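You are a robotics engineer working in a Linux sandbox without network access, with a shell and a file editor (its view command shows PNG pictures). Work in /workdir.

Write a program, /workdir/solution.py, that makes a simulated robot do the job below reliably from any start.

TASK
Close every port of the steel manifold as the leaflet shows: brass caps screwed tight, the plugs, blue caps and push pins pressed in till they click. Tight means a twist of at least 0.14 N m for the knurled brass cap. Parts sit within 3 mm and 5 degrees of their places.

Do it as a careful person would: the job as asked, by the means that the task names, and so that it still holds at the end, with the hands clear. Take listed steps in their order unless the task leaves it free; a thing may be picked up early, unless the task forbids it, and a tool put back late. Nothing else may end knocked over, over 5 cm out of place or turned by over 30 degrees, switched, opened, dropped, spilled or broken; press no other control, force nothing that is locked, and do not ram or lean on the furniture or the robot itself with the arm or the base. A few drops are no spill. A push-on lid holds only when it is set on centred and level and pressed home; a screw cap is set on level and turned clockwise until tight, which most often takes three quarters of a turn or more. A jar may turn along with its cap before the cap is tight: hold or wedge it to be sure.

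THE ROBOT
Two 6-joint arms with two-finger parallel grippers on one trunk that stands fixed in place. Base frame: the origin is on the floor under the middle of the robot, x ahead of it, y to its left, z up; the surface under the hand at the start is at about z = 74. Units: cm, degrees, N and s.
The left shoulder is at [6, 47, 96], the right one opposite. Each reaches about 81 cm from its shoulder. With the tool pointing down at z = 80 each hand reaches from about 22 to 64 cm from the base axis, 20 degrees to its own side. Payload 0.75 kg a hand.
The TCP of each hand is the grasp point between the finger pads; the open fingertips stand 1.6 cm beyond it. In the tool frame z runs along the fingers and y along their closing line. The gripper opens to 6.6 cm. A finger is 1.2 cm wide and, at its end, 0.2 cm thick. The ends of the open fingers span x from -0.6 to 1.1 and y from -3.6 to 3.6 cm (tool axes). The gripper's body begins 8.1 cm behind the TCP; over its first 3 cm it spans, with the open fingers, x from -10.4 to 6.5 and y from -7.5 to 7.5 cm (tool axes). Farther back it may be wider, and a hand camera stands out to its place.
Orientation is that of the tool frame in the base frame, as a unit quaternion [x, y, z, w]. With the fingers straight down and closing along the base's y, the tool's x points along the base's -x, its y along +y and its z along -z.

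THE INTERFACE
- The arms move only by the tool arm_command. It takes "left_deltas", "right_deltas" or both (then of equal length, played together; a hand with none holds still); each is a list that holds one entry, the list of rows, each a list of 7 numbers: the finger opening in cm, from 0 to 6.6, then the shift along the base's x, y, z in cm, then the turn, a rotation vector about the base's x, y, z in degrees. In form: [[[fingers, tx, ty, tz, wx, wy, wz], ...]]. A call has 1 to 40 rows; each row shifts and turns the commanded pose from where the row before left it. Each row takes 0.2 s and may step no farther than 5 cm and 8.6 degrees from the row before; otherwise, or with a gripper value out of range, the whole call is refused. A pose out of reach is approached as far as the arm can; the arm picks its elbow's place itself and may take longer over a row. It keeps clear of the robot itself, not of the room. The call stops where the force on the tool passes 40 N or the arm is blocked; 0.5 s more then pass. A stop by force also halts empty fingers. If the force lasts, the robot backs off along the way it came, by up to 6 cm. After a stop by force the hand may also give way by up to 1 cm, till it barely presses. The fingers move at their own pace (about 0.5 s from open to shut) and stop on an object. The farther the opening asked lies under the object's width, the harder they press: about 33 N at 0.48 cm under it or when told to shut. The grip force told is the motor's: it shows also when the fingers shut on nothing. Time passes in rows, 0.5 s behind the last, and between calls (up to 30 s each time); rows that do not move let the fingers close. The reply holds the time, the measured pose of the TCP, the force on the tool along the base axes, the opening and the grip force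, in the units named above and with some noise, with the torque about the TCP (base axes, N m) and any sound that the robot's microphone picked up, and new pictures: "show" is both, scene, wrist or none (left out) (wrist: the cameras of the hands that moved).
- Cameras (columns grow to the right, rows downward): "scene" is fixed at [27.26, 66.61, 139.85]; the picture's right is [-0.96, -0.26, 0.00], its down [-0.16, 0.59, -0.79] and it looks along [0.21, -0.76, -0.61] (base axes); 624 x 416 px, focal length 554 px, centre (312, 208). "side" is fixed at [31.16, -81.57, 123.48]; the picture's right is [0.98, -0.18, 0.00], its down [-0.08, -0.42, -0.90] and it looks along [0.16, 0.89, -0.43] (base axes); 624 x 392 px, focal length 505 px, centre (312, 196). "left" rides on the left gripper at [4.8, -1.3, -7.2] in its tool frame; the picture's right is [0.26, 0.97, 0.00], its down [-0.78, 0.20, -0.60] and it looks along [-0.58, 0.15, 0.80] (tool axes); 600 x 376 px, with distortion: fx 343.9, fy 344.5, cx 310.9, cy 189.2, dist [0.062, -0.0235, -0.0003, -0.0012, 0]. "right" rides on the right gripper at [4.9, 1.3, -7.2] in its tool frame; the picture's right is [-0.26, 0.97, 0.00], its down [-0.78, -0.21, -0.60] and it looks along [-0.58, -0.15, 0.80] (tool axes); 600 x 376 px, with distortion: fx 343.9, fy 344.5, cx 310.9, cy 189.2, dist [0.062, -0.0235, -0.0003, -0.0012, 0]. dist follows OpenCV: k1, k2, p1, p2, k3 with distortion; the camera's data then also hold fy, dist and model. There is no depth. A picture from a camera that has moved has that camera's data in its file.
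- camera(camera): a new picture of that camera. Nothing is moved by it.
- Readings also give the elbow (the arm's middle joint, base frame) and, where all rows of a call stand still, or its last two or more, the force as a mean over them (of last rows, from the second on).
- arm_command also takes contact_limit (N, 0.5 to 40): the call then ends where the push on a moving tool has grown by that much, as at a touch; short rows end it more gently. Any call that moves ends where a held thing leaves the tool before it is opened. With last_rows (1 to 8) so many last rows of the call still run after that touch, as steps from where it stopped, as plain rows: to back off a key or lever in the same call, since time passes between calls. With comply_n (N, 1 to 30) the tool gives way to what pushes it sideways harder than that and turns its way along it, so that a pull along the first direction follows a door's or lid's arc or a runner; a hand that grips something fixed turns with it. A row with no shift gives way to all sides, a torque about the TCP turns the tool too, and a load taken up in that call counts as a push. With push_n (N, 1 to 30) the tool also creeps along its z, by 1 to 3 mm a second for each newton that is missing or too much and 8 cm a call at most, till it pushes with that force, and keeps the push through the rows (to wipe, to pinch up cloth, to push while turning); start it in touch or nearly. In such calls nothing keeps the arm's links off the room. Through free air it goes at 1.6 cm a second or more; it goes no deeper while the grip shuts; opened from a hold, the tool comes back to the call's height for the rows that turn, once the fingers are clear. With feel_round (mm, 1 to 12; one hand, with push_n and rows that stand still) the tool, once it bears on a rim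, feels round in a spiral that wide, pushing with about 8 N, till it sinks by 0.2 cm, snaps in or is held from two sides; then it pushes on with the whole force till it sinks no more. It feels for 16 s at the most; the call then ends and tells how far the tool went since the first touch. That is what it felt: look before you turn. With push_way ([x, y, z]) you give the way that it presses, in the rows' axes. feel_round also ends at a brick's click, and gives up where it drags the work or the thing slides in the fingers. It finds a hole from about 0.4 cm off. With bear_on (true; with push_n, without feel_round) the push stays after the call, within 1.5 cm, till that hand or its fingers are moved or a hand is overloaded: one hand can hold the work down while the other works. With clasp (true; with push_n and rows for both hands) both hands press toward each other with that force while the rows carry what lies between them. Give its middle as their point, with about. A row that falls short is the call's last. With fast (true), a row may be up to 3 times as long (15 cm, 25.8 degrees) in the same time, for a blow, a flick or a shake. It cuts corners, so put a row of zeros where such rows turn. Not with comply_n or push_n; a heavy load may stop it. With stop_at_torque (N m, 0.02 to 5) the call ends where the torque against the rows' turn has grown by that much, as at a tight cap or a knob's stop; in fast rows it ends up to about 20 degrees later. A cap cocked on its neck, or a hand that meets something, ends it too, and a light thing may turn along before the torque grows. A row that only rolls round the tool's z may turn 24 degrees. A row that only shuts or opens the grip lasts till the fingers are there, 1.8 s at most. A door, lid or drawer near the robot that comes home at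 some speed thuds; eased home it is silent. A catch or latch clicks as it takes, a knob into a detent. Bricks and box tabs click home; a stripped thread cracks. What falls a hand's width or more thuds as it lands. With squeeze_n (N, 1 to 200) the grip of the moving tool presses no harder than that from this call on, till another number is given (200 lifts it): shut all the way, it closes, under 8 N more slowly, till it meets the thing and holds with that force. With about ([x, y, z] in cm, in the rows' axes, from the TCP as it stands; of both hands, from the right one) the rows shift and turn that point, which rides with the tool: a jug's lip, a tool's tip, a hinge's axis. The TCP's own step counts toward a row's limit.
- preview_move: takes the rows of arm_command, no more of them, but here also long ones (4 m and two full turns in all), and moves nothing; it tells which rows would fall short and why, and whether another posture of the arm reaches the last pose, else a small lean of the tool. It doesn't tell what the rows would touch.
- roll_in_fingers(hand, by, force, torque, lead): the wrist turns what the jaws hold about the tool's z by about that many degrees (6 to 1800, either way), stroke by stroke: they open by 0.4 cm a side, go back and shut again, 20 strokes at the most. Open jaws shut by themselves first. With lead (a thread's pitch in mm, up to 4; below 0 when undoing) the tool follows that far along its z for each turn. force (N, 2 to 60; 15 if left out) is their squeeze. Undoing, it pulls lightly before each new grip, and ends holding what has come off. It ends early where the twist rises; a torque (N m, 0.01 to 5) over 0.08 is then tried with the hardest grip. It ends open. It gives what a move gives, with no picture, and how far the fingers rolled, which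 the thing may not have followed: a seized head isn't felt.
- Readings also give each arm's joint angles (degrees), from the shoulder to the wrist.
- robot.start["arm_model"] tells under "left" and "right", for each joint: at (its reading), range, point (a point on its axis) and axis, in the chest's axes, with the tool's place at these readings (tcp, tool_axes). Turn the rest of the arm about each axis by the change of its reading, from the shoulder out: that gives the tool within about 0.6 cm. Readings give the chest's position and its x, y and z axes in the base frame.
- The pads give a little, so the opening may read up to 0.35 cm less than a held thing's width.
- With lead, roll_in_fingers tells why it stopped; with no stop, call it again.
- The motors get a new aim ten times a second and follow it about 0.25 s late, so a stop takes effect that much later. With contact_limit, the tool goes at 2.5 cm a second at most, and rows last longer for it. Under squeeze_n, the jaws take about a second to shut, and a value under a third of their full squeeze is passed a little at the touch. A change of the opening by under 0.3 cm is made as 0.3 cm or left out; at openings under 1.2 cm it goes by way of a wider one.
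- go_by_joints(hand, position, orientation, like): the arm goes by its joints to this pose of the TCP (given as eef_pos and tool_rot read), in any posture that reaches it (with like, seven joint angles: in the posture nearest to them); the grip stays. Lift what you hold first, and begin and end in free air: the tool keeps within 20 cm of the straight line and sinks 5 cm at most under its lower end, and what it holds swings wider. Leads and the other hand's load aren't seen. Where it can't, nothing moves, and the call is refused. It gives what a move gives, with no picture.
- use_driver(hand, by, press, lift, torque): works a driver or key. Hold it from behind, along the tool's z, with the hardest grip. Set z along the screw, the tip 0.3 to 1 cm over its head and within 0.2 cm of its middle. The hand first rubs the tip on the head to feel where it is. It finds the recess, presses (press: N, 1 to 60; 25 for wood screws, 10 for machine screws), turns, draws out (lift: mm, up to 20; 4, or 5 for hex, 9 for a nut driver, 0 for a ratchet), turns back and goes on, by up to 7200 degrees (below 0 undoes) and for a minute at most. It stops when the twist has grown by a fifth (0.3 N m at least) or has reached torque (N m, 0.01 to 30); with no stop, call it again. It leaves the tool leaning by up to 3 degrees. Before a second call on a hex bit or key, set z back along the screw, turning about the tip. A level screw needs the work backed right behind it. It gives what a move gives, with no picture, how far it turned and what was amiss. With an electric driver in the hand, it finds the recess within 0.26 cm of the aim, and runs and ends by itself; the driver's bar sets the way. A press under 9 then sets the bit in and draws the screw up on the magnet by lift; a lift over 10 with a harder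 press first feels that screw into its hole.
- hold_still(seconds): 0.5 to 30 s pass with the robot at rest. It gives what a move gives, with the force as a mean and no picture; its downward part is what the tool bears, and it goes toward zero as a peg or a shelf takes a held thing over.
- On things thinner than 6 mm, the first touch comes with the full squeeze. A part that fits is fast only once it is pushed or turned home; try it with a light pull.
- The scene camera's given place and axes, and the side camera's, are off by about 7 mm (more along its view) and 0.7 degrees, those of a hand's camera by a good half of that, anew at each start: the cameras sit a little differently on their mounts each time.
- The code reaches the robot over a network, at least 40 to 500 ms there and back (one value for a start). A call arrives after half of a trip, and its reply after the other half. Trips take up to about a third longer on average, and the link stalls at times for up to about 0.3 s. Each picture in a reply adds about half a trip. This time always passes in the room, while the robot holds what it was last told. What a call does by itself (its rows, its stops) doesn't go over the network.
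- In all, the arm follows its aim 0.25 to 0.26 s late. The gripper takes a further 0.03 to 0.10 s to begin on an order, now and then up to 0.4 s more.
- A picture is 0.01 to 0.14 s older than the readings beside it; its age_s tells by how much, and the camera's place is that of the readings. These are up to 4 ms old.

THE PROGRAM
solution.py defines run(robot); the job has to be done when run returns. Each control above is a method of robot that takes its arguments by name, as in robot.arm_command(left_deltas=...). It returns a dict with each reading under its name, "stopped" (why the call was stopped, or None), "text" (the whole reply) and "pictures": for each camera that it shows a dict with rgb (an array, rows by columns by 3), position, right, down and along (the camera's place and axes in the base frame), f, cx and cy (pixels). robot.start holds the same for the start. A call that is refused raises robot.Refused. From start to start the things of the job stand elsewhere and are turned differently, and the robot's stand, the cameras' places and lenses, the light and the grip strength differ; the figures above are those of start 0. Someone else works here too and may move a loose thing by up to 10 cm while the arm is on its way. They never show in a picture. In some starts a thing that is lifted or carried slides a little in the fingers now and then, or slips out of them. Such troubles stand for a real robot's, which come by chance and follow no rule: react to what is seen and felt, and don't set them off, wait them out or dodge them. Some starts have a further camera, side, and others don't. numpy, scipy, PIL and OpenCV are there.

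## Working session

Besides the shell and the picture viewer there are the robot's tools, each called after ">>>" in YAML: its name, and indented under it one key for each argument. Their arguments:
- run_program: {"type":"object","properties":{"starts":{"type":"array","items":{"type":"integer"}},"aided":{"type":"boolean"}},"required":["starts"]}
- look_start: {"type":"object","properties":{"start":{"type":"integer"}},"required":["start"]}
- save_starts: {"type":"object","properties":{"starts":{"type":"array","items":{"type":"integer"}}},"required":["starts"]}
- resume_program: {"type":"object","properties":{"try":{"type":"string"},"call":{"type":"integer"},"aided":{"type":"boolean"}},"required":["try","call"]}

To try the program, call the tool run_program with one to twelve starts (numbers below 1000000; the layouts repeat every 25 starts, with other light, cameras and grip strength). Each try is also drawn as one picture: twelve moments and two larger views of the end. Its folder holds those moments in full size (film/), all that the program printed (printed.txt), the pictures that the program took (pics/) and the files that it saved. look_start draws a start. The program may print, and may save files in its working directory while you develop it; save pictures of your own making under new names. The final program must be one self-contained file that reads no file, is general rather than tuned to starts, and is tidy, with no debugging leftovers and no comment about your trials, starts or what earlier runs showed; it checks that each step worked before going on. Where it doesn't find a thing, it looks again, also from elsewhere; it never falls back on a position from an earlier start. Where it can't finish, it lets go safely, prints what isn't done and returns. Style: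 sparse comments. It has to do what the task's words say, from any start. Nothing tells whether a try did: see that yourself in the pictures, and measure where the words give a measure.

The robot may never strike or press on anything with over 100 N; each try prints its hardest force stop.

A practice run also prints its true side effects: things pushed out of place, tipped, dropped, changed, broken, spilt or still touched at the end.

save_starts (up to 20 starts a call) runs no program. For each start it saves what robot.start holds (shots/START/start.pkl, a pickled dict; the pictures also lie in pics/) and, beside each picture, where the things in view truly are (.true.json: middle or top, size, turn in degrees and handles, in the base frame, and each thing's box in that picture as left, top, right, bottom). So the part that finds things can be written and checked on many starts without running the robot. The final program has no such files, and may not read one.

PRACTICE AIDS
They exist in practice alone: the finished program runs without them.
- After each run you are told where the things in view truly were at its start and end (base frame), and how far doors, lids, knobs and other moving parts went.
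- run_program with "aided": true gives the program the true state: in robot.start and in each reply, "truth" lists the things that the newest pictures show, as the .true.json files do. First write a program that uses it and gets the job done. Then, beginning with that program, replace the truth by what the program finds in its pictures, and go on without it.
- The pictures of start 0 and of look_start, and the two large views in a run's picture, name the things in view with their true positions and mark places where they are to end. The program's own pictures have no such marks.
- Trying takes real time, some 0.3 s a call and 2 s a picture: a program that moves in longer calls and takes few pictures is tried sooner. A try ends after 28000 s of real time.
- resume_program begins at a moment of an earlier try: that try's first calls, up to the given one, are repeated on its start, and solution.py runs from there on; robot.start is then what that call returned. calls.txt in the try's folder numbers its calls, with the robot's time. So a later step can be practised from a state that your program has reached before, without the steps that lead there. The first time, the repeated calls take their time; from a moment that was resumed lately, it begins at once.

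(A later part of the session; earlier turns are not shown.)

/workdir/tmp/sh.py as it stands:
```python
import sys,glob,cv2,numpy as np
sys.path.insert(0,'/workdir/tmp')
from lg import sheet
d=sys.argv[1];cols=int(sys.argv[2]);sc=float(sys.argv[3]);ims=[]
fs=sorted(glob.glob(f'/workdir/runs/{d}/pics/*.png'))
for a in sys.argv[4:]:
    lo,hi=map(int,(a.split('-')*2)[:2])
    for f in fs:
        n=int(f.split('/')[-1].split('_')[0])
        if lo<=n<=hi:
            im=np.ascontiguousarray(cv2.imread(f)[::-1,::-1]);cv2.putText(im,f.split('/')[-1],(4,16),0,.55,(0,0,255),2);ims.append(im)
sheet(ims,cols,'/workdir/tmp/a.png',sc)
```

View /workdir/runs/048_start1033/film.png

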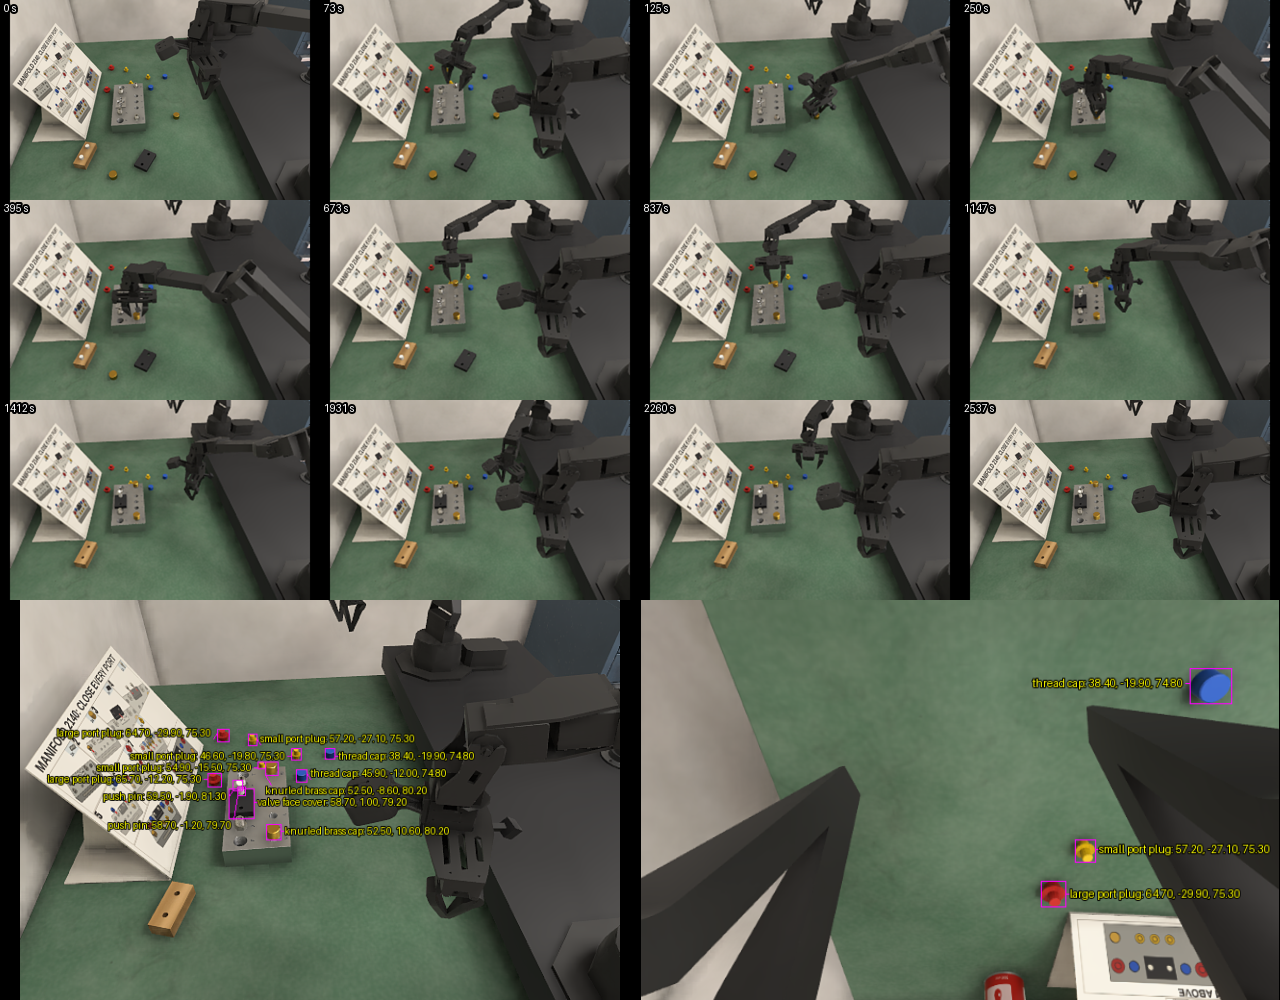

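```bash
cd /workdir && ls runs/048_start1033/pics/*.png | sed 's/.*\///' | tr '\n' ' ' | fold -w 200 | head -30; awk '{print $4}' runs/048_start1033/calls.txt | sort | uniq -c; awk '$2>1080 && $2<1330' runs/048_start1033/calls.txt | awk '{printf "%s:%s ", $1,$2}' | fold -w 200
```

```text
000_left.png 000_right.png 000_scene.png 000_side.png 005_left.png 006_left.png 009_left.png 012_left.png 014_left.png 017_left.png 019_left.png 022_left.png 024_left.png 027_left.png 030_left.png 033
_left.png 038_right.png 040_right.png 042_right.png 045_right.png 048_right.png 050_right.png 053_right.png 056_right.png 058_right.png 061_right.png 064_right.png 067_right.png 071_left.png 075_left.
png 077_left.png 080_left.png 082_left.png 087_left.png 092_left.png 094_left.png 096_left.png 099_left.png 1000_left.png 1002_left.png 1004_left.png 1006_left.png 1009_right.png 1011_right.png 1013_r
ight.png 1015_right.png 1018_right.png 1020_right.png 1023_right.png 1025_right.png 1027_right.png 1029_right.png 1031_right.png 1033_right.png 1035_right.png 1037_right.png 1039_right.png 1041_right.
png 1043_right.png 1046_left.png 1048_left.png 1050_left.png 1053_right.png 1055_right.png 1057_right.png 1059_right.png 1061_right.png 1064_left.png 1066_left.png 1070_right.png 1072_right.png 1074_r
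ight.png 1076_right.png 1078_right.png 1080_right.png 1082_right.png 1084_right.png 1086_right.png 1088_right.png 1090_right.png 1092_right.png 1094_right.png 1096_right.png 1098_right.png 1100_right.
png 1102_right.png 1104_right.png 1106_right.png 1108_right.png 1110_right.png 1112_right.png 1114_right.png 1116_right.png 1119_right.png 1121_right.png 1123_right.png 1125_right.png 1127_right.png 1
129_right.png 243_left.png 246_left.png 250_left.png 252_left.png 257_left.png 259_left.png 262_left.png 264_left.png 266_left.png 270_left.png 272_left.png 274_left.png 276_left.png 280_left.png 285_
left.png 288_left.png 290_left.png 299_left.png 303_right.png 306_right.png 308_right.png 310_right.png 312_right.png 316_right.png 320_right.png 323_right.png 325_right.png 327_right.png 459_right.pn
g 463_left.png 466_left.png 469_left.png 471_left.png 473_left.png 477_left.png 482_left.png 484_left.png 486_left.png 488_left.png 502_left.png 504_left.png 507_left.png 509_left.png 511_left.png 513
_left.png 517_left.png 521_left.png 523_left.png 525_left.png 527_left.png 547_left.png 556_left.png 560_right.png 562_right.png 564_right.png 566_right.png 568_right.png 571_left.png 573_left.png 575
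_left.png 577_left.png 580_left.png 582_left.png 584_left.png 586_left.png 588_left.png 591_left.png 593_left.png 595_left.png 597_left.png 601_left.png 605_left.png 607_left.png 609_left.png 611_left
.png 620_left.png 622_left.png 639_left.png 643_left.png 645_left.png 647_left.png 649_left.png 668_left.png 674_left.png 677_right.png 679_right.png 681_right.png 683_right.png 685_right.png 689_left
.png 691_left.png 693_left.png 695_left.png 697_left.png 699_left.png 701_left.png 703_left.png 705_left.png 707_left.png 709_left.png 712_left.png 714_left.png 716_left.png 718_left.png 721_right.png
 723_right.png 725_right.png 727_right.png 729_right.png 732_left.png 734_left.png 737_right.png 739_right.png 742_right.png 744_right.png 746_right.png 748_right.png 750_right.png 753_left.png 755_le
ft.png 757_left.png 759_left.png 761_left.png 764_right.png 766_right.png 769_right.png 771_right.png 773_right.png 775_right.png 778_left.png 780_left.png 782_left.png 784_left.png 786_left.png 789_r
ight.png 791_right.png 793_right.png 795_right.png 797_right.png 799_right.png 802_right.png 804_right.png 806_right.png 808_right.png 810_right.png 812_right.png 815_left.png 817_left.png 819_left.pn
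g 822_right.png 824_right.png 826_right.png 828_right.png 830_right.png 833_left.png 835_left.png 839_right.png 841_right.png 843_right.png 845_right.png 847_right.png 849_right.png 851_right.png 854_
left.png 856_left.png 858_left.png 860_left.png 862_left.png 865_right.png 867_right.png 870_right.png 872_right.png 874_right.png 876_right.png 878_right.png 880_right.png 882_right.png 884_right.png
 886_right.png 889_left.png 891_left.png 893_left.png 895_left.png 897_left.png 900_right.png 902_right.png 904_right.png 906_right.png 909_right.png 911_right.png 913_right.png 915_right.png 917_righ
t.png 919_right.png 921_right.png 923_right.png 925_right.png 927_right.png 929_right.png 931_right.png 933_right.png 936_left.png 938_left.png 940_left.png 943_right.png 946_right.png 948_right.png 9
50_right.png 952_right.png 955_left.png 957_left.png 960_right.png 962_right.png 964_right.png 966_right.png 968_right.png 970_right.png 972_right.png 974_right.png 976_right.png 978_right.png 980_rig
ht.png 983_right.png 985_right.png 988_left.png 990_left.png 992_left.png 994_left.png 996_left.png 998_left.png    1055 arm_command
499:1084.3 500:1089.0 501:1090.0 502:1092.8 503:1093.9 504:1097.8 505:1098.7 506:1102.7 507:1103.7 508:1107.6 509:1108.6 510:1115.3 511:1119.4 512:1120.4 513:1125.1 514:1126.1 515:1134.0 516:1135.1 51
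7:1141.4 518:1142.5 519:1147.2 520:1148.3 521:1153.2 522:1154.2 523:1158.9 524:1159.9 525:1163.1 526:1164.1 527:1168.2 528:1169.3 529:1174.0 530:1175.9 531:1176.9 532:1178.7 533:1179.8 534:1181.6 535:
1182.7 536:1184.3 537:1185.3 538:1187.1 539:1188.7 540:1191.0 541:1192.0 542:1193.5 543:1196.7 544:1198.5 545:1199.5 546:1201.1 547:1202.1 548:1203.8 549:1204.9 550:1206.7 551:1207.8 552:1209.5 553:12
11.0 554:1212.5 555:1214.2 556:1215.7 557:1217.8 558:1219.4 559:1220.5 560:1222.1 561:1223.2 562:1224.9 563:1226.3 564:1227.8 565:1229.2 566:1230.7 567:1232.3 568:1234.0 569:1235.6 570:1237.3 571:1239
.0 572:1240.6 573:1242.3 574:1243.9 575:1245.6 576:1247.3 577:1249.5 578:1250.6 579:1252.5 580:1254.4 581:1256.0 582:1257.1 583:1258.9 584:1260.0 585:1261.8 586:1263.0 587:1264.7 588:1265.7 589:1267.5
 590:1268.9 591:1270.4 592:1271.8 593:1273.2 594:1274.6 595:1276.2 596:1277.9 597:1279.5 598:1281.1 599:1282.8 600:1284.5 601:1286.1 602:1287.7 603:1289.1 604:1290.5 605:1292.7 606:1293.8 607:1295.7 6
08:1297.4 609:1298.8 610:1301.4 611:1304.7 612:1305.7 613:1310.8 614:1315.0 615:1316.1 616:1318.5 617:1319.6 618:1324.4 619:1325.4 
```

```bash
cd /workdir && cat runs/048_start1026/printed.txt; cat dev/mk; cat dev/final; cat dev/x8.py; cat dev/x6.py; cat dev/p4.py
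```

```text
The brass cap on M1 holds against 0.25 N m.
The brass cap on M2 holds against 0.25 N m.
Every port is closed.
#!/bin/bash
cd /workdir/dev; cat "$@" hook.py > ../solution.py
#!/usr/bin/env python3
import re,ast,builtins
src=''.join(open(f'/workdir/dev/p{k}.py').read().strip('\n')+'\n\n\n' for k in range(1,6)).rstrip('\n')+'\n'
src=''.join(l for l in src.splitlines(True) if not re.match(r'\s*(say\(|TAG\[0\] =)',l))
tree=ast.parse(src)
open('/workdir/solution.py','w').write(src)
loads={n.id for n in ast.walk(tree) if isinstance(n,ast.Name) and isinstance(n.ctx,ast.Load)}
attrs={n.attr for n in ast.walk(tree) if isinstance(n,ast.Attribute) and isinstance(n.ctx,ast.Load)}
defined=set(dir(builtins))
for n in ast.walk(tree):
    if isinstance(n,(ast.FunctionDef,ast.ClassDef)):
        defined.add(n.name)
        if n.name not in loads|attrs and n.name not in('run','__init__'):print('unused def',n.name)
    if isinstance(n,ast.alias):
        defined.add(n.asname or n.name)
        if (n.asname or n.name) not in loads:print('unused import',n.name)
    if isinstance(n,ast.Name) and isinstance(n.ctx,ast.Store):
        defined.add(n.id)
        if n.id not in loads|attrs and n.id!='_':print('unused name',n.id)
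    if isinstance(n,ast.Attribute) and isinstance(n.ctx,ast.Store) and n.attr not in attrs:print('unused attr',n.attr)
    if isinstance(n,ast.arg):defined.add(n.arg)
    if isinstance(n,ast.ExceptHandler) and n.name:defined.add(n.name)
    if isinstance(n,ast.FunctionDef):
        L={m.id for m in ast.walk(n) if isinstance(m,ast.Name) and isinstance(m.ctx,ast.Load)}
        S={m.id for m in ast.walk(n) if isinstance(m,ast.Name) and isinstance(m.ctx,ast.Store)}|{a.arg for a in n.args.args}|{h.name for h in ast.walk(n) if isinstance(h,ast.ExceptHandler) and h.name}
        if S-L-{'_'}:print('unused in',n.name,S-L-{'_'})
print('undefined',loads-defined)
print(len(src.splitlines()),'lines; long:',[(i+1,len(l)) for i,l in enumerate(src.splitlines()) if len(l)>120])

CROOKED = [2]
BRASS_PORTS = STEPS[0]
STEPS = STEPS[1:2]
PORTS_ALL = PORTS
ATTEMPTS = 16; LAST = 1
_fm = Job.find_manifold
def find_manifold(self):
    _fm(self); self.bench.closed += BRASS_PORTS
Job.find_manifold = find_manifold
_enter = Job.enter
def enter(self, arm, port, R):
    _enter(self, arm, port, R)
    if port.kind is COVER and CROOKED[0]:
        CROOKED[0] -= 1
        rng = np.random.default_rng(int(abs(arm.q).sum() * 1000))
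        off = rz(rng.uniform(0, 360)) @ vec(rng.uniform(0.3, 0.7), 0, 0); yaw = rng.uniform(-4, 4)
        seat = self.bench.seat(port).t
        arm.ease(0.9)
        arm.move(tool_for(arm.held, seat + off + 0.9 * UP, rz(yaw) @ R), still=2)
        arm.move(tool_for(arm.held, seat + off + 0.4 * UP, rz(yaw) @ R), still=2)
        say(0, 'crooked', off, yaw)
Job.enter = enter
Job.leftovers = lambda self: [p.name for s in STEPS for p in s if p not in self.bench.closed] + self.bench.doubts
_close = Job.close
def close(self, port):
    global ATTEMPTS
    if port.kind is PIN: ATTEMPTS = 3
    _close(self, port)
Job.close = close

_enter = Job.enter; ONCE = set()
def enter(self, arm, port, R):
    if port.name not in ONCE:
        ONCE.add(port.name)
        self.travel(arm, *arm.above(*tool_for(arm.held, self.bench.seat(port).t + port.depth * UP, R), 4.4))
        raise Trouble('p')
    return _enter(self, arm, port, R)
Job.enter = enter

# ---------------------------------------------------------------- planning

NEAREST = 26.0
SHOULDER_LIMIT = 70.0


class Obstacles:
    """The table and upright prisms round the convex bodies on it."""

    def __init__(self, table, bodies):
        prisms = [(0, 0, 0, 1e3, 1e3, 0, table)]
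        for body in bodies:
            plan = body[:, :2].astype(np.float32)
            (centre, radius), (middle, size, angle) = cv2.minEnclosingCircle(plan), cv2.minAreaRect(plan)
            if np.pi * radius ** 2 < size[0] * size[1]:
                prisms.append((*centre, 0, 0, 0, radius, body[:, 2].max()))
            else:
                prisms.append((*middle, np.radians(angle), size[0] / 2, size[1] / 2, 0, body[:, 2].max()))
        self.prisms = np.array(prisms, float)

    def gaps(self, points):
        """The distance of each point (rows) from each prism (columns)."""
        x, y, angle, a, b, radius, top = self.prisms.T
        dx, dy, over = points[:, :1] - x, points[:, 1:2] - y, points[:, 2:] - top
        u = np.abs(dx * np.cos(angle) + dy * np.sin(angle)) - a
        v = np.abs(dy * np.cos(angle) - dx * np.sin(angle)) - b
        beside = np.hypot(u.clip(0), v.clip(0)) - radius
        return np.hypot(beside.clip(0), over.clip(0))

    def room(self, points, p, R):
        """The least gap to each prism of points on the tool; far from the fingertips a gap counts less."""
        placed = p + points @ R.T
        low = placed[:, 2] < self.prisms[:, 6].max() + 3
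        doubt = 1 + 0.1 * np.linalg.norm(points[low] - vec(0, 0, 1.7), axis=1)
        return (self.gaps(placed[low]) / doubt[:, None]).min(0, initial=3.0)


class Grasp(Part):
    """An upright part in the tool's frame; a strong roll, for nooks, goes with narrower margins."""

    def __init__(self, kind, tilt, roll=0.0, back=0.0):
        nook = abs(roll) > 9
        self.width = self.least = kind.width
        self.opening = min(kind.width + (1.2 if nook else 1.9), 6.6)
        x, R = 0.27 + 0.4 * min(tilt / 45, 1), lean(0, tilt, roll)
        height = kind.low - 0.2 * nook + (0.75 - x) * np.sin(np.radians(tilt)) + self.opening / 2 * abs(R[2, 1])
        super().__init__(kind, vec(x, 0, 1.74) - R.T @ vec(-back, 0, height), R.T)
        self.pivot = kind.height - 0.4
        self.cost = ((tilt - 10) / 9 if kind is BRASS else tilt / 45) ** 2 + 0.1 * back ** 2 + abs(roll) / 3


class Clasp(Part):
    """A fallen part in the tool's frame, with its waist between the fingertips; R is the tool's turn in its frame."""

    def __init__(self, kind, R, back=0.0):
        depth = 1.55 if kind in (COVER, PIN) else 1.38
        super().__init__(kind, vec(0.25, 0, depth) - R.T @ vec(back, 0, kind.waist), R.T)
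        self.square = abs(R[1, 1]) > 0.999
        self.width = kind.girth if self.square else np.ptp(kind.points @ R[:, 1])
        self.least = self.width if self.square else 0.8
        self.opening, self.pivot = min(self.width + (1.6 if self.square else 1.1), 6.6), kind.waist
        self.cost = 0.1 * abs(back) + 5 * abs(R[2, 1]) * (abs(R[1, 1]) + kind.oblong * abs(R[0, 1]))


@lru_cache(maxsize=None)
def grasps(kind, *rolls):
    backs = (-0.5, 1.2, kind.points[:, 0].max() - 0.95) if kind.oblong else (0.0,)
    return [Grasp(kind, tilt, roll, back) for roll in rolls for back in backs for tilt in range(8, 53, 4)]


def pinched(held, pivot):
    """A part in the tool's frame as the closing pads centre it and square it up."""
    axis = held.R[:, 2]
    R = held.R if held.kind.oblong else turn(np.degrees(np.cross(axis, unit(axis * (1, 0, 1))))) @ held.R
    return Part(held.kind, (held.t + pivot * axis) * (1, 0, 1) - pivot * R[:, 2], R)


def tool_for(held, t, R):
    """The tool's pose that gives the held part the pose (t, R)."""
    tool = R @ held.R.T
    return t - tool @ held.t, tool


def strain(arm, p, R):
    """How awkward a pose is for the arm."""
    if R[2, 2] > -0.5:
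        return np.inf
    q = arm.chain.joints(p, R)
    if not 14 < q[4] < 120 or abs(q[3]) > 100 or abs(q[5]) > 160 or q[2] < arm.chain.CRANK + 5 \
            or min(p[0], p[0] - arm.chain.hand * R[0, 2]) < NEAREST:
        return np.inf
    if q[1] > 58:
        read = arm.joints_for(p, R, 1)
        q[1:3] = read[1] + max(arm.calibration.joint_offsets(arm)[1], 0), read[2]
    spare, bend = SHOULDER_LIMIT - q[1], q[2] - arm.chain.CRANK
    if spare < 0.8 or bend < 16:
        return np.inf
    return 6 / spare + (30 / bend) ** 3 + (q[3] / 70) ** 2 + (12 / q[4]) ** 2 + (q[5] / 200) ** 2


def best_stance(arm, held, part, obstacles, opening, swing=0.0, least_room=0.12):
    """The (cost, turn) that the tool best holds the part with, of the turns that leave it as it is."""
    if part.kind is HOLDER:
        # Always by the same end, so that it is never turned round.
        stances = [part.R @ rz(180 * (part.R[:, 0] @ (vec(1, -1, 0) * arm.mirror) < 0))]
    elif part.kind.oblong or 5 < part.tilt < 175:
        stances = [part.R, part.R @ rz(180)]
    else:
        ways = arm.chain.way_to(part.t) + (np.arange(-16, 17, 8) if swing else np.arange(-120, 121, 5))
        stances = [rz(way) @ ry(180 * (part.tilt > 90)) for way in ways]
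    offsets = np.linspace(-swing, swing, 5) if swing else (0.0,)
    poses = [[tool_for(held, part.t, rz(offset) @ R) for offset in offsets] for R in stances]
    points, best = gripper_points(arm.hand, round(opening, 1)), (np.inf, None)
    for cost, k in sorted((max(strain(arm, *pose) for pose in sweep), k) for k, sweep in enumerate(poses)):
        if cost >= best[0]:
            break
        sweep = poses[k] + [arm.above(*poses[k][-1], height) for height in (1.5, 3, 4.5)]
        room = np.min([obstacles.room(points, *pose) for pose in sweep], 0)
        if room.min() > least_room:
            crowding = np.sum(0.12 / room ** 2 * (1 - room / 1.2).clip(0))
            best = min(best, (cost + crowding, stances[k]), key=lambda option: option[0])
    return best


def stance_cost(*arguments):
    return best_stance(*arguments)[0]


def cheapest(options):
    """The possible ones of (cost, ...) options, by cost."""
    return sorted((option for option in options if option[0] < np.inf), key=lambda option: option[0])


def sights(arm, point, obstacles, best_tilt=-10, best_offset=0, distance=25.0):
    """The (cost, tool pose) that show a point in the hand camera, from farther off if need be."""
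    options, points = [], gripper_points(arm.hand, 6.6)
    for tilt in range(-10, 41, 5):
        for offset in range(-60, 61, 15):
            R = lean(arm.chain.way_to(point) + offset, tilt)
            ray = R @ arm.mount[1][:, 2]
            p = point - distance * ray - R @ arm.mount[0]
            cost = strain(arm, p, R) + abs(tilt - best_tilt) / 12 + abs(offset - best_offset) / 40
            if cost < np.inf and obstacles.room(points, p, R).min() > 1.5:
                blocked = obstacles.gaps(point - np.arange(1.5, 12.0)[:, None] * ray)[:, 1:].min() < 0.3
                options.append((cost + 5 * blocked, (p, R)))
    if options or distance > 33:
        return cheapest(options)
    return sights(arm, point, obstacles, best_tilt, best_offset, distance + 5)


class Bench:
    """What stands where: the manifold, its closed ports and the loose parts."""

    def __init__(self, calibration, arms):
        self.calibration, self.arms = calibration, arms
        self.loose, self.closed, self.lost, self.doubts = {}, [], set(), []

    @property
    def table(self):
        return self.calibration.x[2] - THICKNESS

    def seat(self, port):
        return port.seat.carried(*self.calibration.manifold())

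    def slab(self, shrink=0.0):
        t, M = self.calibration.manifold()
        depth, length = HALF_DEPTH - shrink, HALF_LENGTH - shrink
        return [t + corners((-depth, depth), (-length, length), (-THICKNESS, -shrink)) @ M.T]

    def fittings(self, but=None):
        """The bodies that stand on the manifold."""
        t, M = self.calibration.manifold()
        bodies = [body for port in PORTS if port is not but
                  for body in (port.seat.bodies() + port.stud[:1] if port in self.closed else port.stud)]
        return [t + body @ M.T for body in bodies]

    def others(self, but=None):
        """The bodies of the loose parts."""
        return [body for part in self.loose if part not in self.with_load(but) for body in part.bodies()]

    def with_load(self, part):
        """A part and the pins that it bears."""
        bears = part is not None and part.kind is HOLDER
        return [part] + [pin for pin in self.loose if bears and any(self.same(pin, place) for place in pins_in(part))]

    def lacks(self, kind):
        """Whether fewer parts of a kind are known than there have to be."""
        wanted = sum(port.kind is kind and port not in self.closed for port in PORTS) + (kind is HOLDER)
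        return sum(part.kind is kind for part in self.loose) < wanted

    def holder(self):
        return next((part for part in self.loose if part.kind is HOLDER), None)

    def forget(self, part):
        for gone in self.with_load(part):
            self.loose.pop(gone, None)

    def over_manifold(self, point, margin=1.0):
        t, M = self.calibration.manifold()
        return bool(np.all(np.abs((point - t) @ M)[:2] < (HALF_DEPTH + margin, HALF_LENGTH + margin)))

    def floor_at(self, point):
        return self.table + THICKNESS * self.over_manifold(point)

    def floors(self, point):
        """The levels that a part near a point can come to rest on, the lowest first."""
        table, top = self.table, self.table + THICKNESS
        low = [] if self.over_manifold(point, -1.5) else [table, table + COVER.height, table + HOLDER.height]
        return low + [top, top + PLATE[2], top + COVER.height]

    def obstacles(self, part=None, port=None):
        return Obstacles(self.table, self.slab() + self.fittings(port) + self.others(part))

    def clear_view(self, view, part):
        """The view with all but one part as screens, a pin's holder lowered so as not to hide the head's rim."""
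        others = [body - 0.3 * (part.kind is PIN) * UP for body in self.others(part)]
        return view.behind(self.slab() + self.fittings() + others)

    def fallen(self, part):
        """Whether a part is not simply standing on the mat or in the holder."""
        return part.tilt > 5 or part.t[2] > self.table + HOLDER.height * (part.kind is PIN) + 0.6

    def note(self, view):
        """Brings the standing parts up to date with a picture."""
        fallen = [part for part in self.loose if self.fallen(part)]
        whole_view = view.behind(self.fittings() + [body for part in fallen for body in part.bodies()])
        view = whole_view.behind(self.slab(0.15))
        masks, all_masks = colour_masks(view)[0], colour_masks(whole_view)[0]

        def sound(part):
            shape = view.silhouette([view.local(body) for body in part.bodies()])
            before_slab = part.kind not in (PIN, COVER) and (all_masks[part.kind] & view.hidden)[shape].mean() > 0.15
            return self.in_bounds(part.t) and not before_slab and not any(self.same(part, other) for other in fallen)

        found = [(part, score) for part, score in detect(view, self.table) if sound(part)]
        for old in [part for part in self.loose if part not in fallen]:
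            whole = view.silhouette([view.local(body) for body in old.bodies()[old.kind is PIN:]])
            shape, bare = whole & ~view.hidden, masks["mat"] | masks[HOLDER] & (old.kind is PIN)
            if not any(self.same(old, part) for part, _ in found) and norm(old.t - view.t) < 42 \
                    and view.shows(view.project(old.middle), 12) and (shape & bare).sum() > 0.45 * whole.sum():
                say(1, 'gone', old.kind.name, old.t)
                del self.loose[old]
        for part, score in found:
            twins = [old for old in self.loose if self.same(old, part)]
            if score > 0.72 and (twins or part.kind is PIN or part.kind not in self.lost) \
                    and all(score > self.loose[old] - 0.05 or norm(old.t - part.t) > 0.8 for old in twins):
                for old in twins:
                    del self.loose[old]
                self.loose[part] = score

    def strays(self, view, kind):
        """The (place, view, blob) of what has a kind's colour and size, and is no part that is known."""
        alike = [part for part in list(self.loose) + [self.seat(port) for port in self.closed]
                 if part.kind is kind or {part.kind, kind} == {BRASS, YELLOW}]
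        alike += pins_in(self.holder()) if kind is PIN and self.holder() else []
        studs = self.fittings(VALVE_FACE) if kind is PIN else []
        view = view.behind([body for part in alike for body in part.bodies()] + studs)
        slab = view.local(self.slab()[0])
        top, block = view.silhouette([slab[1::2]], 2), view.silhouette([slab], 2)
        ground = block | view.silhouette([view.local(body) for body in self.others()])
        if kind in (PIN, COVER):
            view.hidden = view.hidden | block & ~top
        for blob in patches(view, kind, top, ground):
            place = view.on_level(middle_of(blob), self.table + THICKNESS + kind.waist)[0]
            on_top = self.over_manifold(place) and (blob & ground).sum() > 0.15 * blob.sum()
            if not on_top:
                place = view.on_level(middle_of(blob), self.table + kind.waist)[0]
            size = np.sqrt(blob.sum()) * norm(place - view.t) / view.focal[0] / kind.radius
            if 0.7 < size < 3.4 and self.in_bounds(place):
                nearer = [body for body in self.fittings() + self.others()
                          if norm(body.mean(0)[:2] - view.t[:2]) < norm(place[:2] - view.t[:2]) - 1.5]
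                if not on_top and not view.behind(self.slab()).sees(view.local([place]))[0]:
                    nearer += self.slab()
                seen = view.behind(nearer)
                seen.hidden = seen.hidden & ~blob
                yield place, seen, blob

    @staticmethod
    def same(a, b):
        overlap = norm(a.middle - b.middle) < 0.45 * (a.kind.width + b.kind.width) + 0.6
        return overlap and (a.kind is PIN) == (b.kind is PIN)

    def in_bounds(self, t):
        reach = min(norm(t - arm.chain.shoulder) for arm in self.arms)
        return reach < 86 and t[0] > 22 and abs(t[1] - self.calibration.x[1]) < 46

    def ways_in(self, port, gone):
        """The (cost, arm, grasp) with which a part can be set into a port, once the part gone is out of the way."""
        kind, seat, obstacles = port.kind, self.seat(port), self.obstacles(gone, port)
        rolls = (-7, -4, 0, 4, 7) if kind is COVER else (0,)
        return cheapest((grasp.cost + stance_cost(arm, grasp, seat, obstacles, grasp.width + 1, port.swing), arm, grasp)
                        for arm in self.arms for grasp in grasps(kind, *rolls))

    def ways_up(self, part):
        """The (cost, arm, grasp) with which a loose part can be taken up; the tight ways only where no other works."""
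        kind, obstacles = part.kind, self.obstacles(part)
        if part.tilt > 5:
            backs = (-2.4, 0, 2.4) if kind.oblong else (0,)
            square = [Clasp(kind, lean(0, tilt), back) for tilt in range(-180, 180, 5) for back in backs]
            skew = [Clasp(kind, part.R.T @ lean(way, tilt, roll))
                    for way in range(0, 360, 10) for tilt in range(0, 51, 10) for roll in (-15, 0, 15)]
            tiers = (square, 0.1), (square, 0.02), ([clasp for clasp in skew if clasp.width < 5.8], 0.05)
        elif kind.oblong:
            tiers = (grasps(kind, 0), 0.12), (grasps(kind, -7, 7), 0.05)
        else:
            tiers = ((grasps(kind, 0), 0.12), (grasps(kind, -18, -10, 10, 18), 0.12),
                     (grasps(kind, -25, -18, 18, 25), 0.02))
        for choice, room in tiers:
            ways = cheapest((grasp.cost + stance_cost(arm, grasp, part, obstacles, grasp.opening, 0, room), arm, grasp)
                            for arm in self.arms for grasp in choice)
            if ways:
                return ways
        return []

    def spots(self, kind, part):
        """Free places on the mat, the handiest first."""
        t = self.calibration.manifold()[0]
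        grid = np.array([(x, y, self.table) for x in np.arange(33, 58, 2.0) for y in np.arange(-30, 31, 2.0)])
        gaps = self.obstacles(part).gaps(grid)[:, 1:].min(1) - kind.radius
        cost = np.linalg.norm(grid[:, :2] - vec(t[0] - 15, t[1] / 2), axis=1) / 10 + 8 / gaps.clip(0.1)
        return [grid[k] for k in np.argsort(cost) if gaps[k] > 2.0]

    def rest_for(self, arm):
        """A free place for the part that an arm holds: upright if it is nearly so, else as it is held."""
        seen, obstacles = arm.held.carried(*arm.pose()), self.obstacles()
        spots = self.spots(seen.kind, None)[:24:4]
        for R in [np.eye(3)] * (seen.tilt < 20) + [seen.R]:
            places = [resting(seen.kind, spot, rz(yaw) @ R) for spot in spots for yaw in range(0, 360, 30)]
            raised = [there.carried(1.6 * UP, np.eye(3)) for there in places]
            options = cheapest((stance_cost(arm, arm.held, over, obstacles, arm.width + 1), there)
                               for over, there in zip(raised, places))
            if options:
                return options[0][1]
        raise Trouble(f"there is no place for the {seen.kind.name}")

    def plans(self, port):
        """The next moves toward closing a port, best first: (cost, arm, grasp, part, where to set it down or None)."""
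        kind, plans = port.kind, []
        parts = [part for part in self.loose if part.kind is kind]
        astray = [part for part in parts if {PIN: part.tilt > 100, COVER: part.tilt > 5}.get(kind, self.fallen(part))]
        for part in astray:
            plans = plans or self.turnings(part)
        if plans:
            return plans
        parts = [part for part in parts if part not in astray]
        endings = self.ways_in(port, parts[0] if len(parts) == 1 else None)[:12]
        for part in parts:
            obstacles = self.obstacles(part)
            plans += [(cost + stance_cost(arm, grasp, part, obstacles, grasp.opening), arm, grasp, part, None)
                      for cost, arm, grasp in endings]
        if endings and min([plan[0] for plan in plans], default=np.inf) > endings[0][0] + (12 if kind is PIN else 4):
            if kind is PIN:
                parts = [part for part in parts if self.fallen(part)] \
                    + [part for part in self.loose if len(self.with_load(part)) > 1]
            plans += [plan for part in parts for plan in self.relays(part, endings[:12 if part.kind is PIN else 2])]
        return cheapest(plans)

    def relays(self, part, endings):
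        """Plans that first carry a part to where one of the endings can take it, or its pins, up."""
        kind, obstacles, plans, starts = part.kind, self.obstacles(part), [], self.ways_up(part)[:3]
        turns = [rz(yaw) @ part.R for yaw in {COVER: range(0, 180, 15), PIN: range(0, 360, 20)}.get(kind, (0,))]
        for spot in self.spots(kind, part)[:150 if starts else 0]:
            for there in (resting(kind, spot, R) for R in turns):
                rest = max(min(cost + stance_cost(arm, grasp, wanted, obstacles, grasp.opening)
                               for cost, arm, grasp in endings)
                           for wanted in (pins_in(there) if kind is HOLDER else [there]))
                if rest < np.inf:
                    plans += [(3 + rest + cost + stance_cost(arm, grasp, there, obstacles, grasp.width + 1) / 2,
                               arm, grasp, part, there) for cost, arm, grasp in starts]
            good_spots = {tuple(plan[4].middle.round(1)) for plan in plans if plan[0] < np.inf}
            if len(good_spots) >= (25 if kind is COVER else 8):
                break
        return plans

    def turnings(self, part):
        """Plans that lay a fallen part on a free spot, turned as far toward upright as one grasp allows."""
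        kind, obstacles, starts = part.kind, self.obstacles(part), self.ways_up(part)[:60]
        spots, shorts = self.spots(kind, part)[:16:4], (0, 10, 20) if kind in (BRASS, BLUE) else (0, 8)
        goals = [[(rest + short, (short / 8) ** 2) for short in shorts] for rest in kind.rests if rest < part.tilt - 30]
        if not all(grasp.least == grasp.width for _, _, grasp in starts):
            goals = []

        def onward(there):
            clasp = Clasp(kind, lean(0, there.tilt - 45))
            costs = [stance_cost(arm, clasp, there, obstacles, clasp.opening) for arm in self.arms]
            return min(20, *costs) if there.tilt > 30 else 0

        for goal in goals + [[(part.tilt * (part.tilt > 40), 0)]]:
            plans = []
            for (tilt, extra), spot in product(goal, spots):
                for yaw in range(0, 360, 20) if tilt % 180 or kind.oblong else (0,):
                    there = resting(kind, spot, rz(yaw) @ ry(tilt))
                    later = extra + onward(there) / 2
                    plans += [(later + cost + stance_cost(arm, grasp, there, obstacles, grasp.width + 1),
                               arm, grasp, part, there) for cost, arm, grasp in starts]
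            if cheapest(plans):
                return cheapest(plans)
        return []
```

```bash
cd /workdir && python3 tmp/sh.py 048_start1033 4 0.55 517-556 605-674
```

```text
(no output)
```

View /workdir/tmp/a.png

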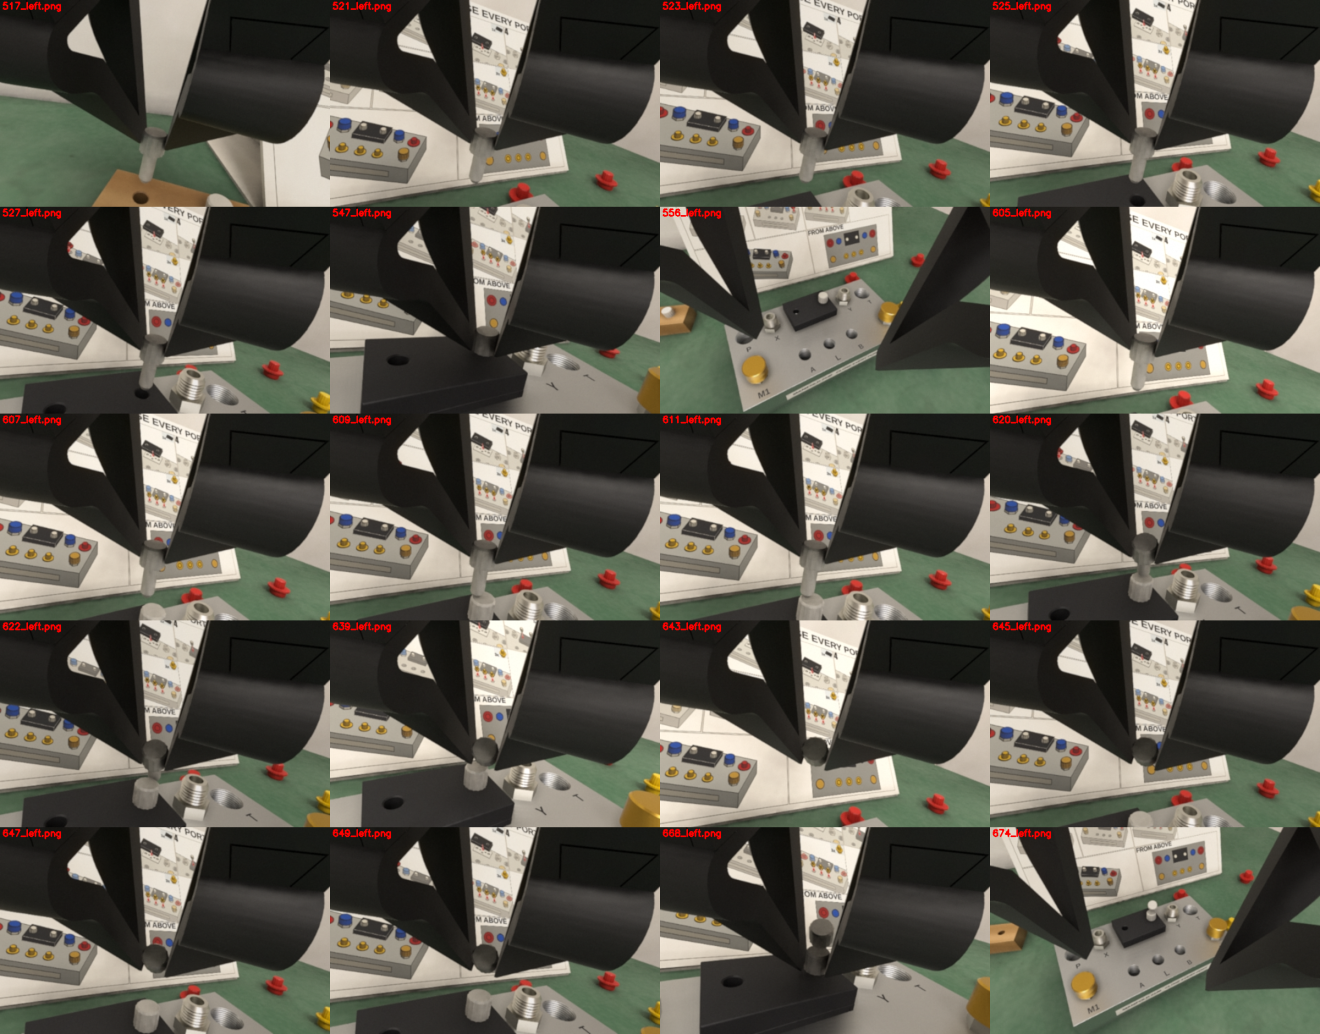

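```bash
cd /workdir && cat runs/048_start1033/pics/547_left.json 2>/dev/null | head -30; ls runs/048_start1033/pics | grep -v png | head; awk '$1>455 && $1<520' runs/048_start1033/calls.txt | awk '{printf "%s:%s ", $1,$2}' | fold -w 200; echo; cat dev/hook.py; cat tmp/sd; ls -la --time-style=full-iso runs/048_start1033/pics/{517,527,547,556}_left.png
```

```text
{"position": [50.91, 4.9, 84.37], "right": [0.5153, 0.8301, -0.213], "down": [0.2638, 0.0828, 0.961], "along": [0.8153, -0.5514, -0.1763], "f": 343.9, "cx": 310.9, "cy": 189.2, "fy": 344.5, "dist": [0.062, -0.0235, -0.0003, -0.0012, 0], "model": "radial", "age_s": 0.034}000_left.json
000_right.json
000_scene.json
000_side.json
005_left.json
006_left.json
009_left.json
012_left.json
014_left.json
017_left.json
456:1007.5 457:1009.2 458:1010.9 459:1013.1 460:1014.2 461:1015.6 462:1019.1 463:1020.7 464:1021.8 465:1023.7 466:1024.7 467:1026.6 468:1027.6 469:1029.5 470:1030.5 471:1032.2 472:1033.6 473:1035.1 47
4:1036.6 475:1038.0 476:1039.4 477:1040.9 478:1042.5 479:1044.2 480:1045.9 481:1047.5 482:1049.1 483:1050.8 484:1052.4 485:1054.0 486:1055.6 487:1057.3 488:1059.5 489:1060.5 490:1062.2 491:1063.8 492:
1066.2 493:1069.0 494:1070.5 495:1072.0 496:1074.6 497:1078.1 498:1079.2 499:1084.3 500:1089.0 501:1090.0 502:1092.8 503:1093.9 504:1097.8 505:1098.7 506:1102.7 507:1103.7 508:1107.6 509:1108.6 510:11
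15.3 511:1119.4 512:1120.4 513:1125.1 514:1126.1 515:1134.0 516:1135.1 517:1141.4 518:1142.5 519:1147.2 


# ---- dev only
import pickle, traceback, time
np.set_printoptions(precision=2, suppress=True, linewidth=200)
LOG = []; LAST = globals().get('LAST', 12)
TAG = ['']
NOTES = []
class Spy:
    def __init__(s, robot):
        s._r = robot; s.start = robot.start; s.Refused = robot.Refused
    def __getattr__(s, name):
        def call(**kw):
            r = getattr(s._r, name)(**kw)
            k = dict(r)
            if k.get('pictures'):
                k['pictures'] = {c: dict(p, rgb=cv2.imencode('.png', p['rgb'])[1]) for c, p in k['pictures'].items()}
            LOG.append((name, TAG[0], kw, k, None)); return r
        return call
SAID = []; SHOWN = []
def say(level, *a):
    line = f'[{len(LOG)}] ' + ' '.join(str(np.round(x, 2)) if isinstance(x, (float, np.floating)) else str(x) for x in a)
    SAID.append(line)
    if level == 0: SHOWN.append(line[:70 if a[0] != 'EXC' else 700])
NAMES = {BRASS: 'knurled brass cap', BLUE: 'thread cap', RED: 'large port plug', YELLOW: 'small port plug', PIN: 'push pin', COVER: 'valve face cover', HOLDER: 'push pin holder'}
def true(arm, part):
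    T = arm.reply.get('truth') or []
    if isinstance(T, dict): T = T.get('things', [])
    T = [t for t in T if t['name'] == NAMES[part.kind]]
    if not T: return ''
    mt, M = arm.calibration.manifold(); true_t = vec(55.7, 1 if mt[1] > -4 else -9, 78.5)
    mine = lambda t: mt + M @ (vec(*t['centre']) - true_t)
    t = min(T, key=lambda t: norm(mine(t) - part.t))
    d = mine(t) - part.t - part.R @ vec(0, 0, part.kind.height / 2 - (part.kind is PIN) * .94)
    return f"TRUE-me {d} z{t['foot_top_z']} yaw {t['yaw']} tilt {t['tilt']}"

main = globals().get('main', run)
def run(robot):
    t0 = time.process_time()
    try: main(Spy(robot))
    except Trouble as t: SHOWN.append(f'FAILED {t}')
    except Exception: print(traceback.format_exc()[-900:])
    finally:
        pickle.dump((dict(robot.start), LOG, NOTES), open('log.pkl', 'wb'))
        open('said.txt', 'w').write('\n'.join(SAID) + '\n')
        print('\n'.join(SHOWN[-LAST:]))
        print('calls', len(LOG), 'cpu', round(time.process_time() - t0))
try: SOURCE = open(__file__).read()
except Exception: SOURCE = ''
#!/bin/bash
# tmp/sd RUN[_start] lo hi [grep]
r=${1%%_*}; s=${1#*_}; [ "$s" = "$1" ] && s='*'
awk -v lo=$2 -v hi=$3 '{n=substr($1,2)+0; if(n>=lo&&n<=hi)print}' /workdir/runs/$(printf %03d $r)_start$s/said.txt | grep -E "${4:-.}" | sed -E 's/ +/ /g; s/\[ /[/g; s/ \]/]/g; s/; the commanded.*//' | cut -c1-${W:-190}
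-rw-r--r-- 1 agent agent 250235 1970-01-01 00:00:00.000000000 +0000 runs/048_start1033/pics/517_left.png
-rw-r--r-- 1 agent agent 277164 1970-01-01 00:00:00.000000000 +0000 runs/048_start1033/pics/527_left.png
-rw-r--r-- 1 agent agent 266085 1970-01-01 00:00:00.000000000 +0000 runs/048_start1033/pics/547_left.png
-rw-r--r-- 1 agent agent 274665 1970-01-01 00:00:00.000000000 +0000 runs/048_start1033/pics/556_left.png
```

```bash
cd /workdir && sed -n 1,200p dev/p1.py
```

```text
"""Closes every port of the steel manifold, in the order of its leaflet.

Units are cm, degrees and N. The hand cameras are tied to the fingers by the fingers' outline
and to the room by the manifold's edges; a Kalman filter learns from these how far each arm
truly is from its readings.
"""
from contextlib import suppress
from copy import copy
from functools import lru_cache, partial
from itertools import product

import cv2
import numpy as np
from scipy.spatial import ConvexHull
from scipy.spatial.transform import Rotation

UP = np.array([0.0, 0.0, 1.0])
HANDS = ("left", "right")


class Trouble(Exception):
    """A step did not work."""


# ---------------------------------------------------------------- geometry

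def vec(*values):
    return np.array(values, float)


def norm(v):
    return float(np.linalg.norm(v))


def unit(v):
    return v / np.maximum(np.linalg.norm(v, axis=-1, keepdims=True), 1e-9)


def wrap(angle, period=360.0):
    return (angle + period / 2) % period - period / 2


def turn(v):
    return cv2.Rodrigues(np.radians(np.asarray(v, float)))[0]


def turn_of(R):
    return Rotation.from_matrix(R).as_rotvec(degrees=True)


def rx(a):
    return turn((a, 0, 0))


def ry(a):
    return turn((0, a, 0))


def rz(a):
    return turn((0, 0, a))


def heading(v):
    return float(np.degrees(np.arctan2(v[1], v[0])))


def lean(way, tilt, roll=0.0):
    """Fingers down, leaning by tilt toward the heading way, closing line rolled off the level."""
    return rz(way) @ rx(roll) @ ry(-tilt) @ np.diag([-1.0, 1.0, -1.0])


def slope(f, x, step=1e-3):
    base = f(x)
    return base, np.stack([(f(x + step * e) - base) / step for e in np.eye(len(x))], -1)


def segment(a, b, count, ends=(0.0, 1.0)):
    a, b = np.asarray(a, float), np.asarray(b, float)
    s = ends[0] + (ends[1] - ends[0]) * (np.arange(count) + 0.5) / count
    return a + s[:, None] * (b - a), np.tile(unit(b - a), (count, 1))


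def circle(centre, radius, count):
    a = np.arange(count) * 2 * np.pi / count
    return (np.asarray(centre, float) + radius * np.c_[np.cos(a), np.sin(a), 0 * a],
            np.c_[-np.sin(a), np.cos(a), 0 * a])


def edge_set(pieces):
    """Joins (points, tangents, sign) pieces; the sign tells which side is brighter, 0 either."""
    return (np.concatenate([p[0] for p in pieces]), np.concatenate([p[1] for p in pieces]),
            np.concatenate([np.full(len(p[0]), p[2]) for p in pieces]))


def corners(xs, ys, zs):
    return np.array([(x, y, z) for x in xs for y in ys for z in zs], float)


def lathe(*rings):
    """The corners of a round convex body, from (height, radius) pairs."""
    return np.concatenate([circle((0, 0, z), radius, 36)[0] for z, radius in rings])


# ---------------------------------------------------------------- the things

# The manifold's frame: origin in the middle of its top, x toward the leaflet.
HALF_DEPTH, HALF_LENGTH, THICKNESS = 6.25, 12.0, 4.5
PLATE = vec(3.0, 0.0, 0.39)


def manifold_edges():
    pieces = []

    def outline(points, sign):
        for a, b in zip(points, points[1:] + points[:1]):
            pieces.append((*segment(a, b, int(norm(np.subtract(a, b)) / 0.4)), sign))

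    def level(x, depth, length, z):
        return [(x - depth, -length, z), (x + depth, -length, z), (x + depth, length, z), (x - depth, length, z)]

    outline(level(0, 6.254, 12.0, 0), 1)
    outline(level(PLATE[0], 1.993, 3.09, PLATE[2]), 0)
    outline([(-6.27, 7.515, -3.11), (-6.27, -7.515, -3.11), (-6.27, -7.515, -1.495), (-6.27, 7.515, -1.495)], 1)
    for y in (-3.6, 0.0, 3.6):
        pieces.append((*circle((-3.2, y, 0), 0.816, 20), 0))
    for side in (-1, 1):
        pieces.append((*circle((3.005, side * 9.805, 0), 1.26, 28), 0))
        pieces.append((*circle((2.98, side * 2.2, PLATE[2]), 0.398, 12), -1))
    return edge_set(pieces)


MANIFOLD_EDGES = manifold_edges()


class Kind:
    """A kind of part.

    bodies are convex and stand about its foot; tint is the colour mix that shows it. It is gripped
    across width, the fingertips low over its foot. Fallen, it lies at one of the tilts in rests,
    and is gripped at the height waist.
    """

    def __init__(self, name, bodies, tint, width, low, waist, rests):
        self.name, self.bodies, self.tint = name, bodies, np.array(tint, np.float32)
        self.width, self.low, self.waist, self.rests = width, low, waist, rests
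        self.points = np.concatenate(bodies)
        self.girth, self.height = 2 * self.points[:, 1].max(), self.points[:, 2].max()
        self.radius = np.linalg.norm(self.points[:, :2], axis=1).max()
        self.oblong = self.radius > 3


def cap(radius, height, bevel):
    return [lathe((0, radius), (height - bevel, radius), (height, radius - bevel))]


def plug(base, flange, knob):
    return [lathe((0, base - 0.15), (0.15, base), (1.1, base)), lathe((1.1, flange), (1.32, flange)),
            lathe((1.32, knob), (2.49, knob), (2.56, knob - 0.07))]


BRASS = Kind("brass cap", cap(1.245, 1.84, 0.15), (1, 0, -1), 2.46, 0.45, 0.92, (0, 90, 180))
BLUE = Kind("blue cap", cap(1.19, 1.7, 0.1), (0, -1, 1), 2.38, 0.45, 0.9, (0, 90, 180))
RED = Kind("red plug", plug(1.165, 1.55, 0.75), (1, -1, 0), 1.5, 1.68, 1.21, (0, 68, 124, 180))
YELLOW = Kind("yellow plug", plug(0.71, 1.095, 0.58), (1, 0, -1), 1.16, 1.62, 1.21, (0, 68, 114, 180))
PIN = Kind("push pin", [lathe((-1.9, 0.2), (-1.68, 0.4), (0, 0.4))] + cap(0.705, 1.15, 0.08),
           ((0.1, 0.7, -0.35), (0.1, -0.7, -0.35), (0.1, 0, 0.7)), 1.35, 0.35, 0.55, (80, 90, 180, 0))
COVER = Kind("cover", [corners((-3.45, 3.45), (-2.35, 2.35), (0, 1.4))], (0, -1, 0), 4.7, 0.35, 0.7, (0, 90, 180))
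HOLDER = Kind("pin holder", [corners((-4.5, 4.5), (-2, 2), (0, 2.6))], (1, 0, -1), 4.0, 1.0, 1.3, (0,))


class Part:
    """A part and its pose (t, R)."""

    def __init__(self, kind, t, R=np.eye(3)):
        self.kind, self.t, self.R = kind, np.array(t, float), R

    @property
    def middle(self):
        return self.t + self.kind.waist * self.R[:, 2]

    @property
    def tilt(self):
        return float(np.degrees(np.arccos(np.clip(self.R[2, 2], -1, 1))))

    def bodies(self):
        return [self.t + body @ self.R.T for body in self.kind.bodies]

    def within(self, t, R):
        return Part(self.kind, R.T @ (self.t - t), R.T @ self.R)

    def carried(self, t, R):
        return Part(self.kind, t + R @ self.t, R @ self.R)


def resting(kind, spot, R):
    """A part with the turn R that touches the level of a spot from above."""
    return Part(kind, spot - np.r_[kind.waist * R[:2, 2], (kind.points @ R[2]).min()], R)


class Port:
```

```bash
cd /workdir && cat > tmp/peek.py <<'EOF'
def run(robot):
    print(robot.start["text"][:900])
    for cam in ("left", "scene"):
        r = robot.camera(camera=cam)
        T = r.get("truth") or []
        if isinstance(T, dict): T = T.get("things", [])
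        for t in T:
            if t["name"] in ("push pin", "valve face cover"):
                print(cam, {k: v for k, v in t.items() if k not in ("box", "size")})
EOF
cp tmp/peek.py solution.py; grep -h -o "heard[^\\n]*" -r runs/03*_start*/said.txt | sort | uniq -c | sort -rn | head; grep -E "press" runs/039_start1000/said.txt | head -40
```

```text
    119 heard: sgrep: runs/039_start1000/said.txt: No such file or directory
```

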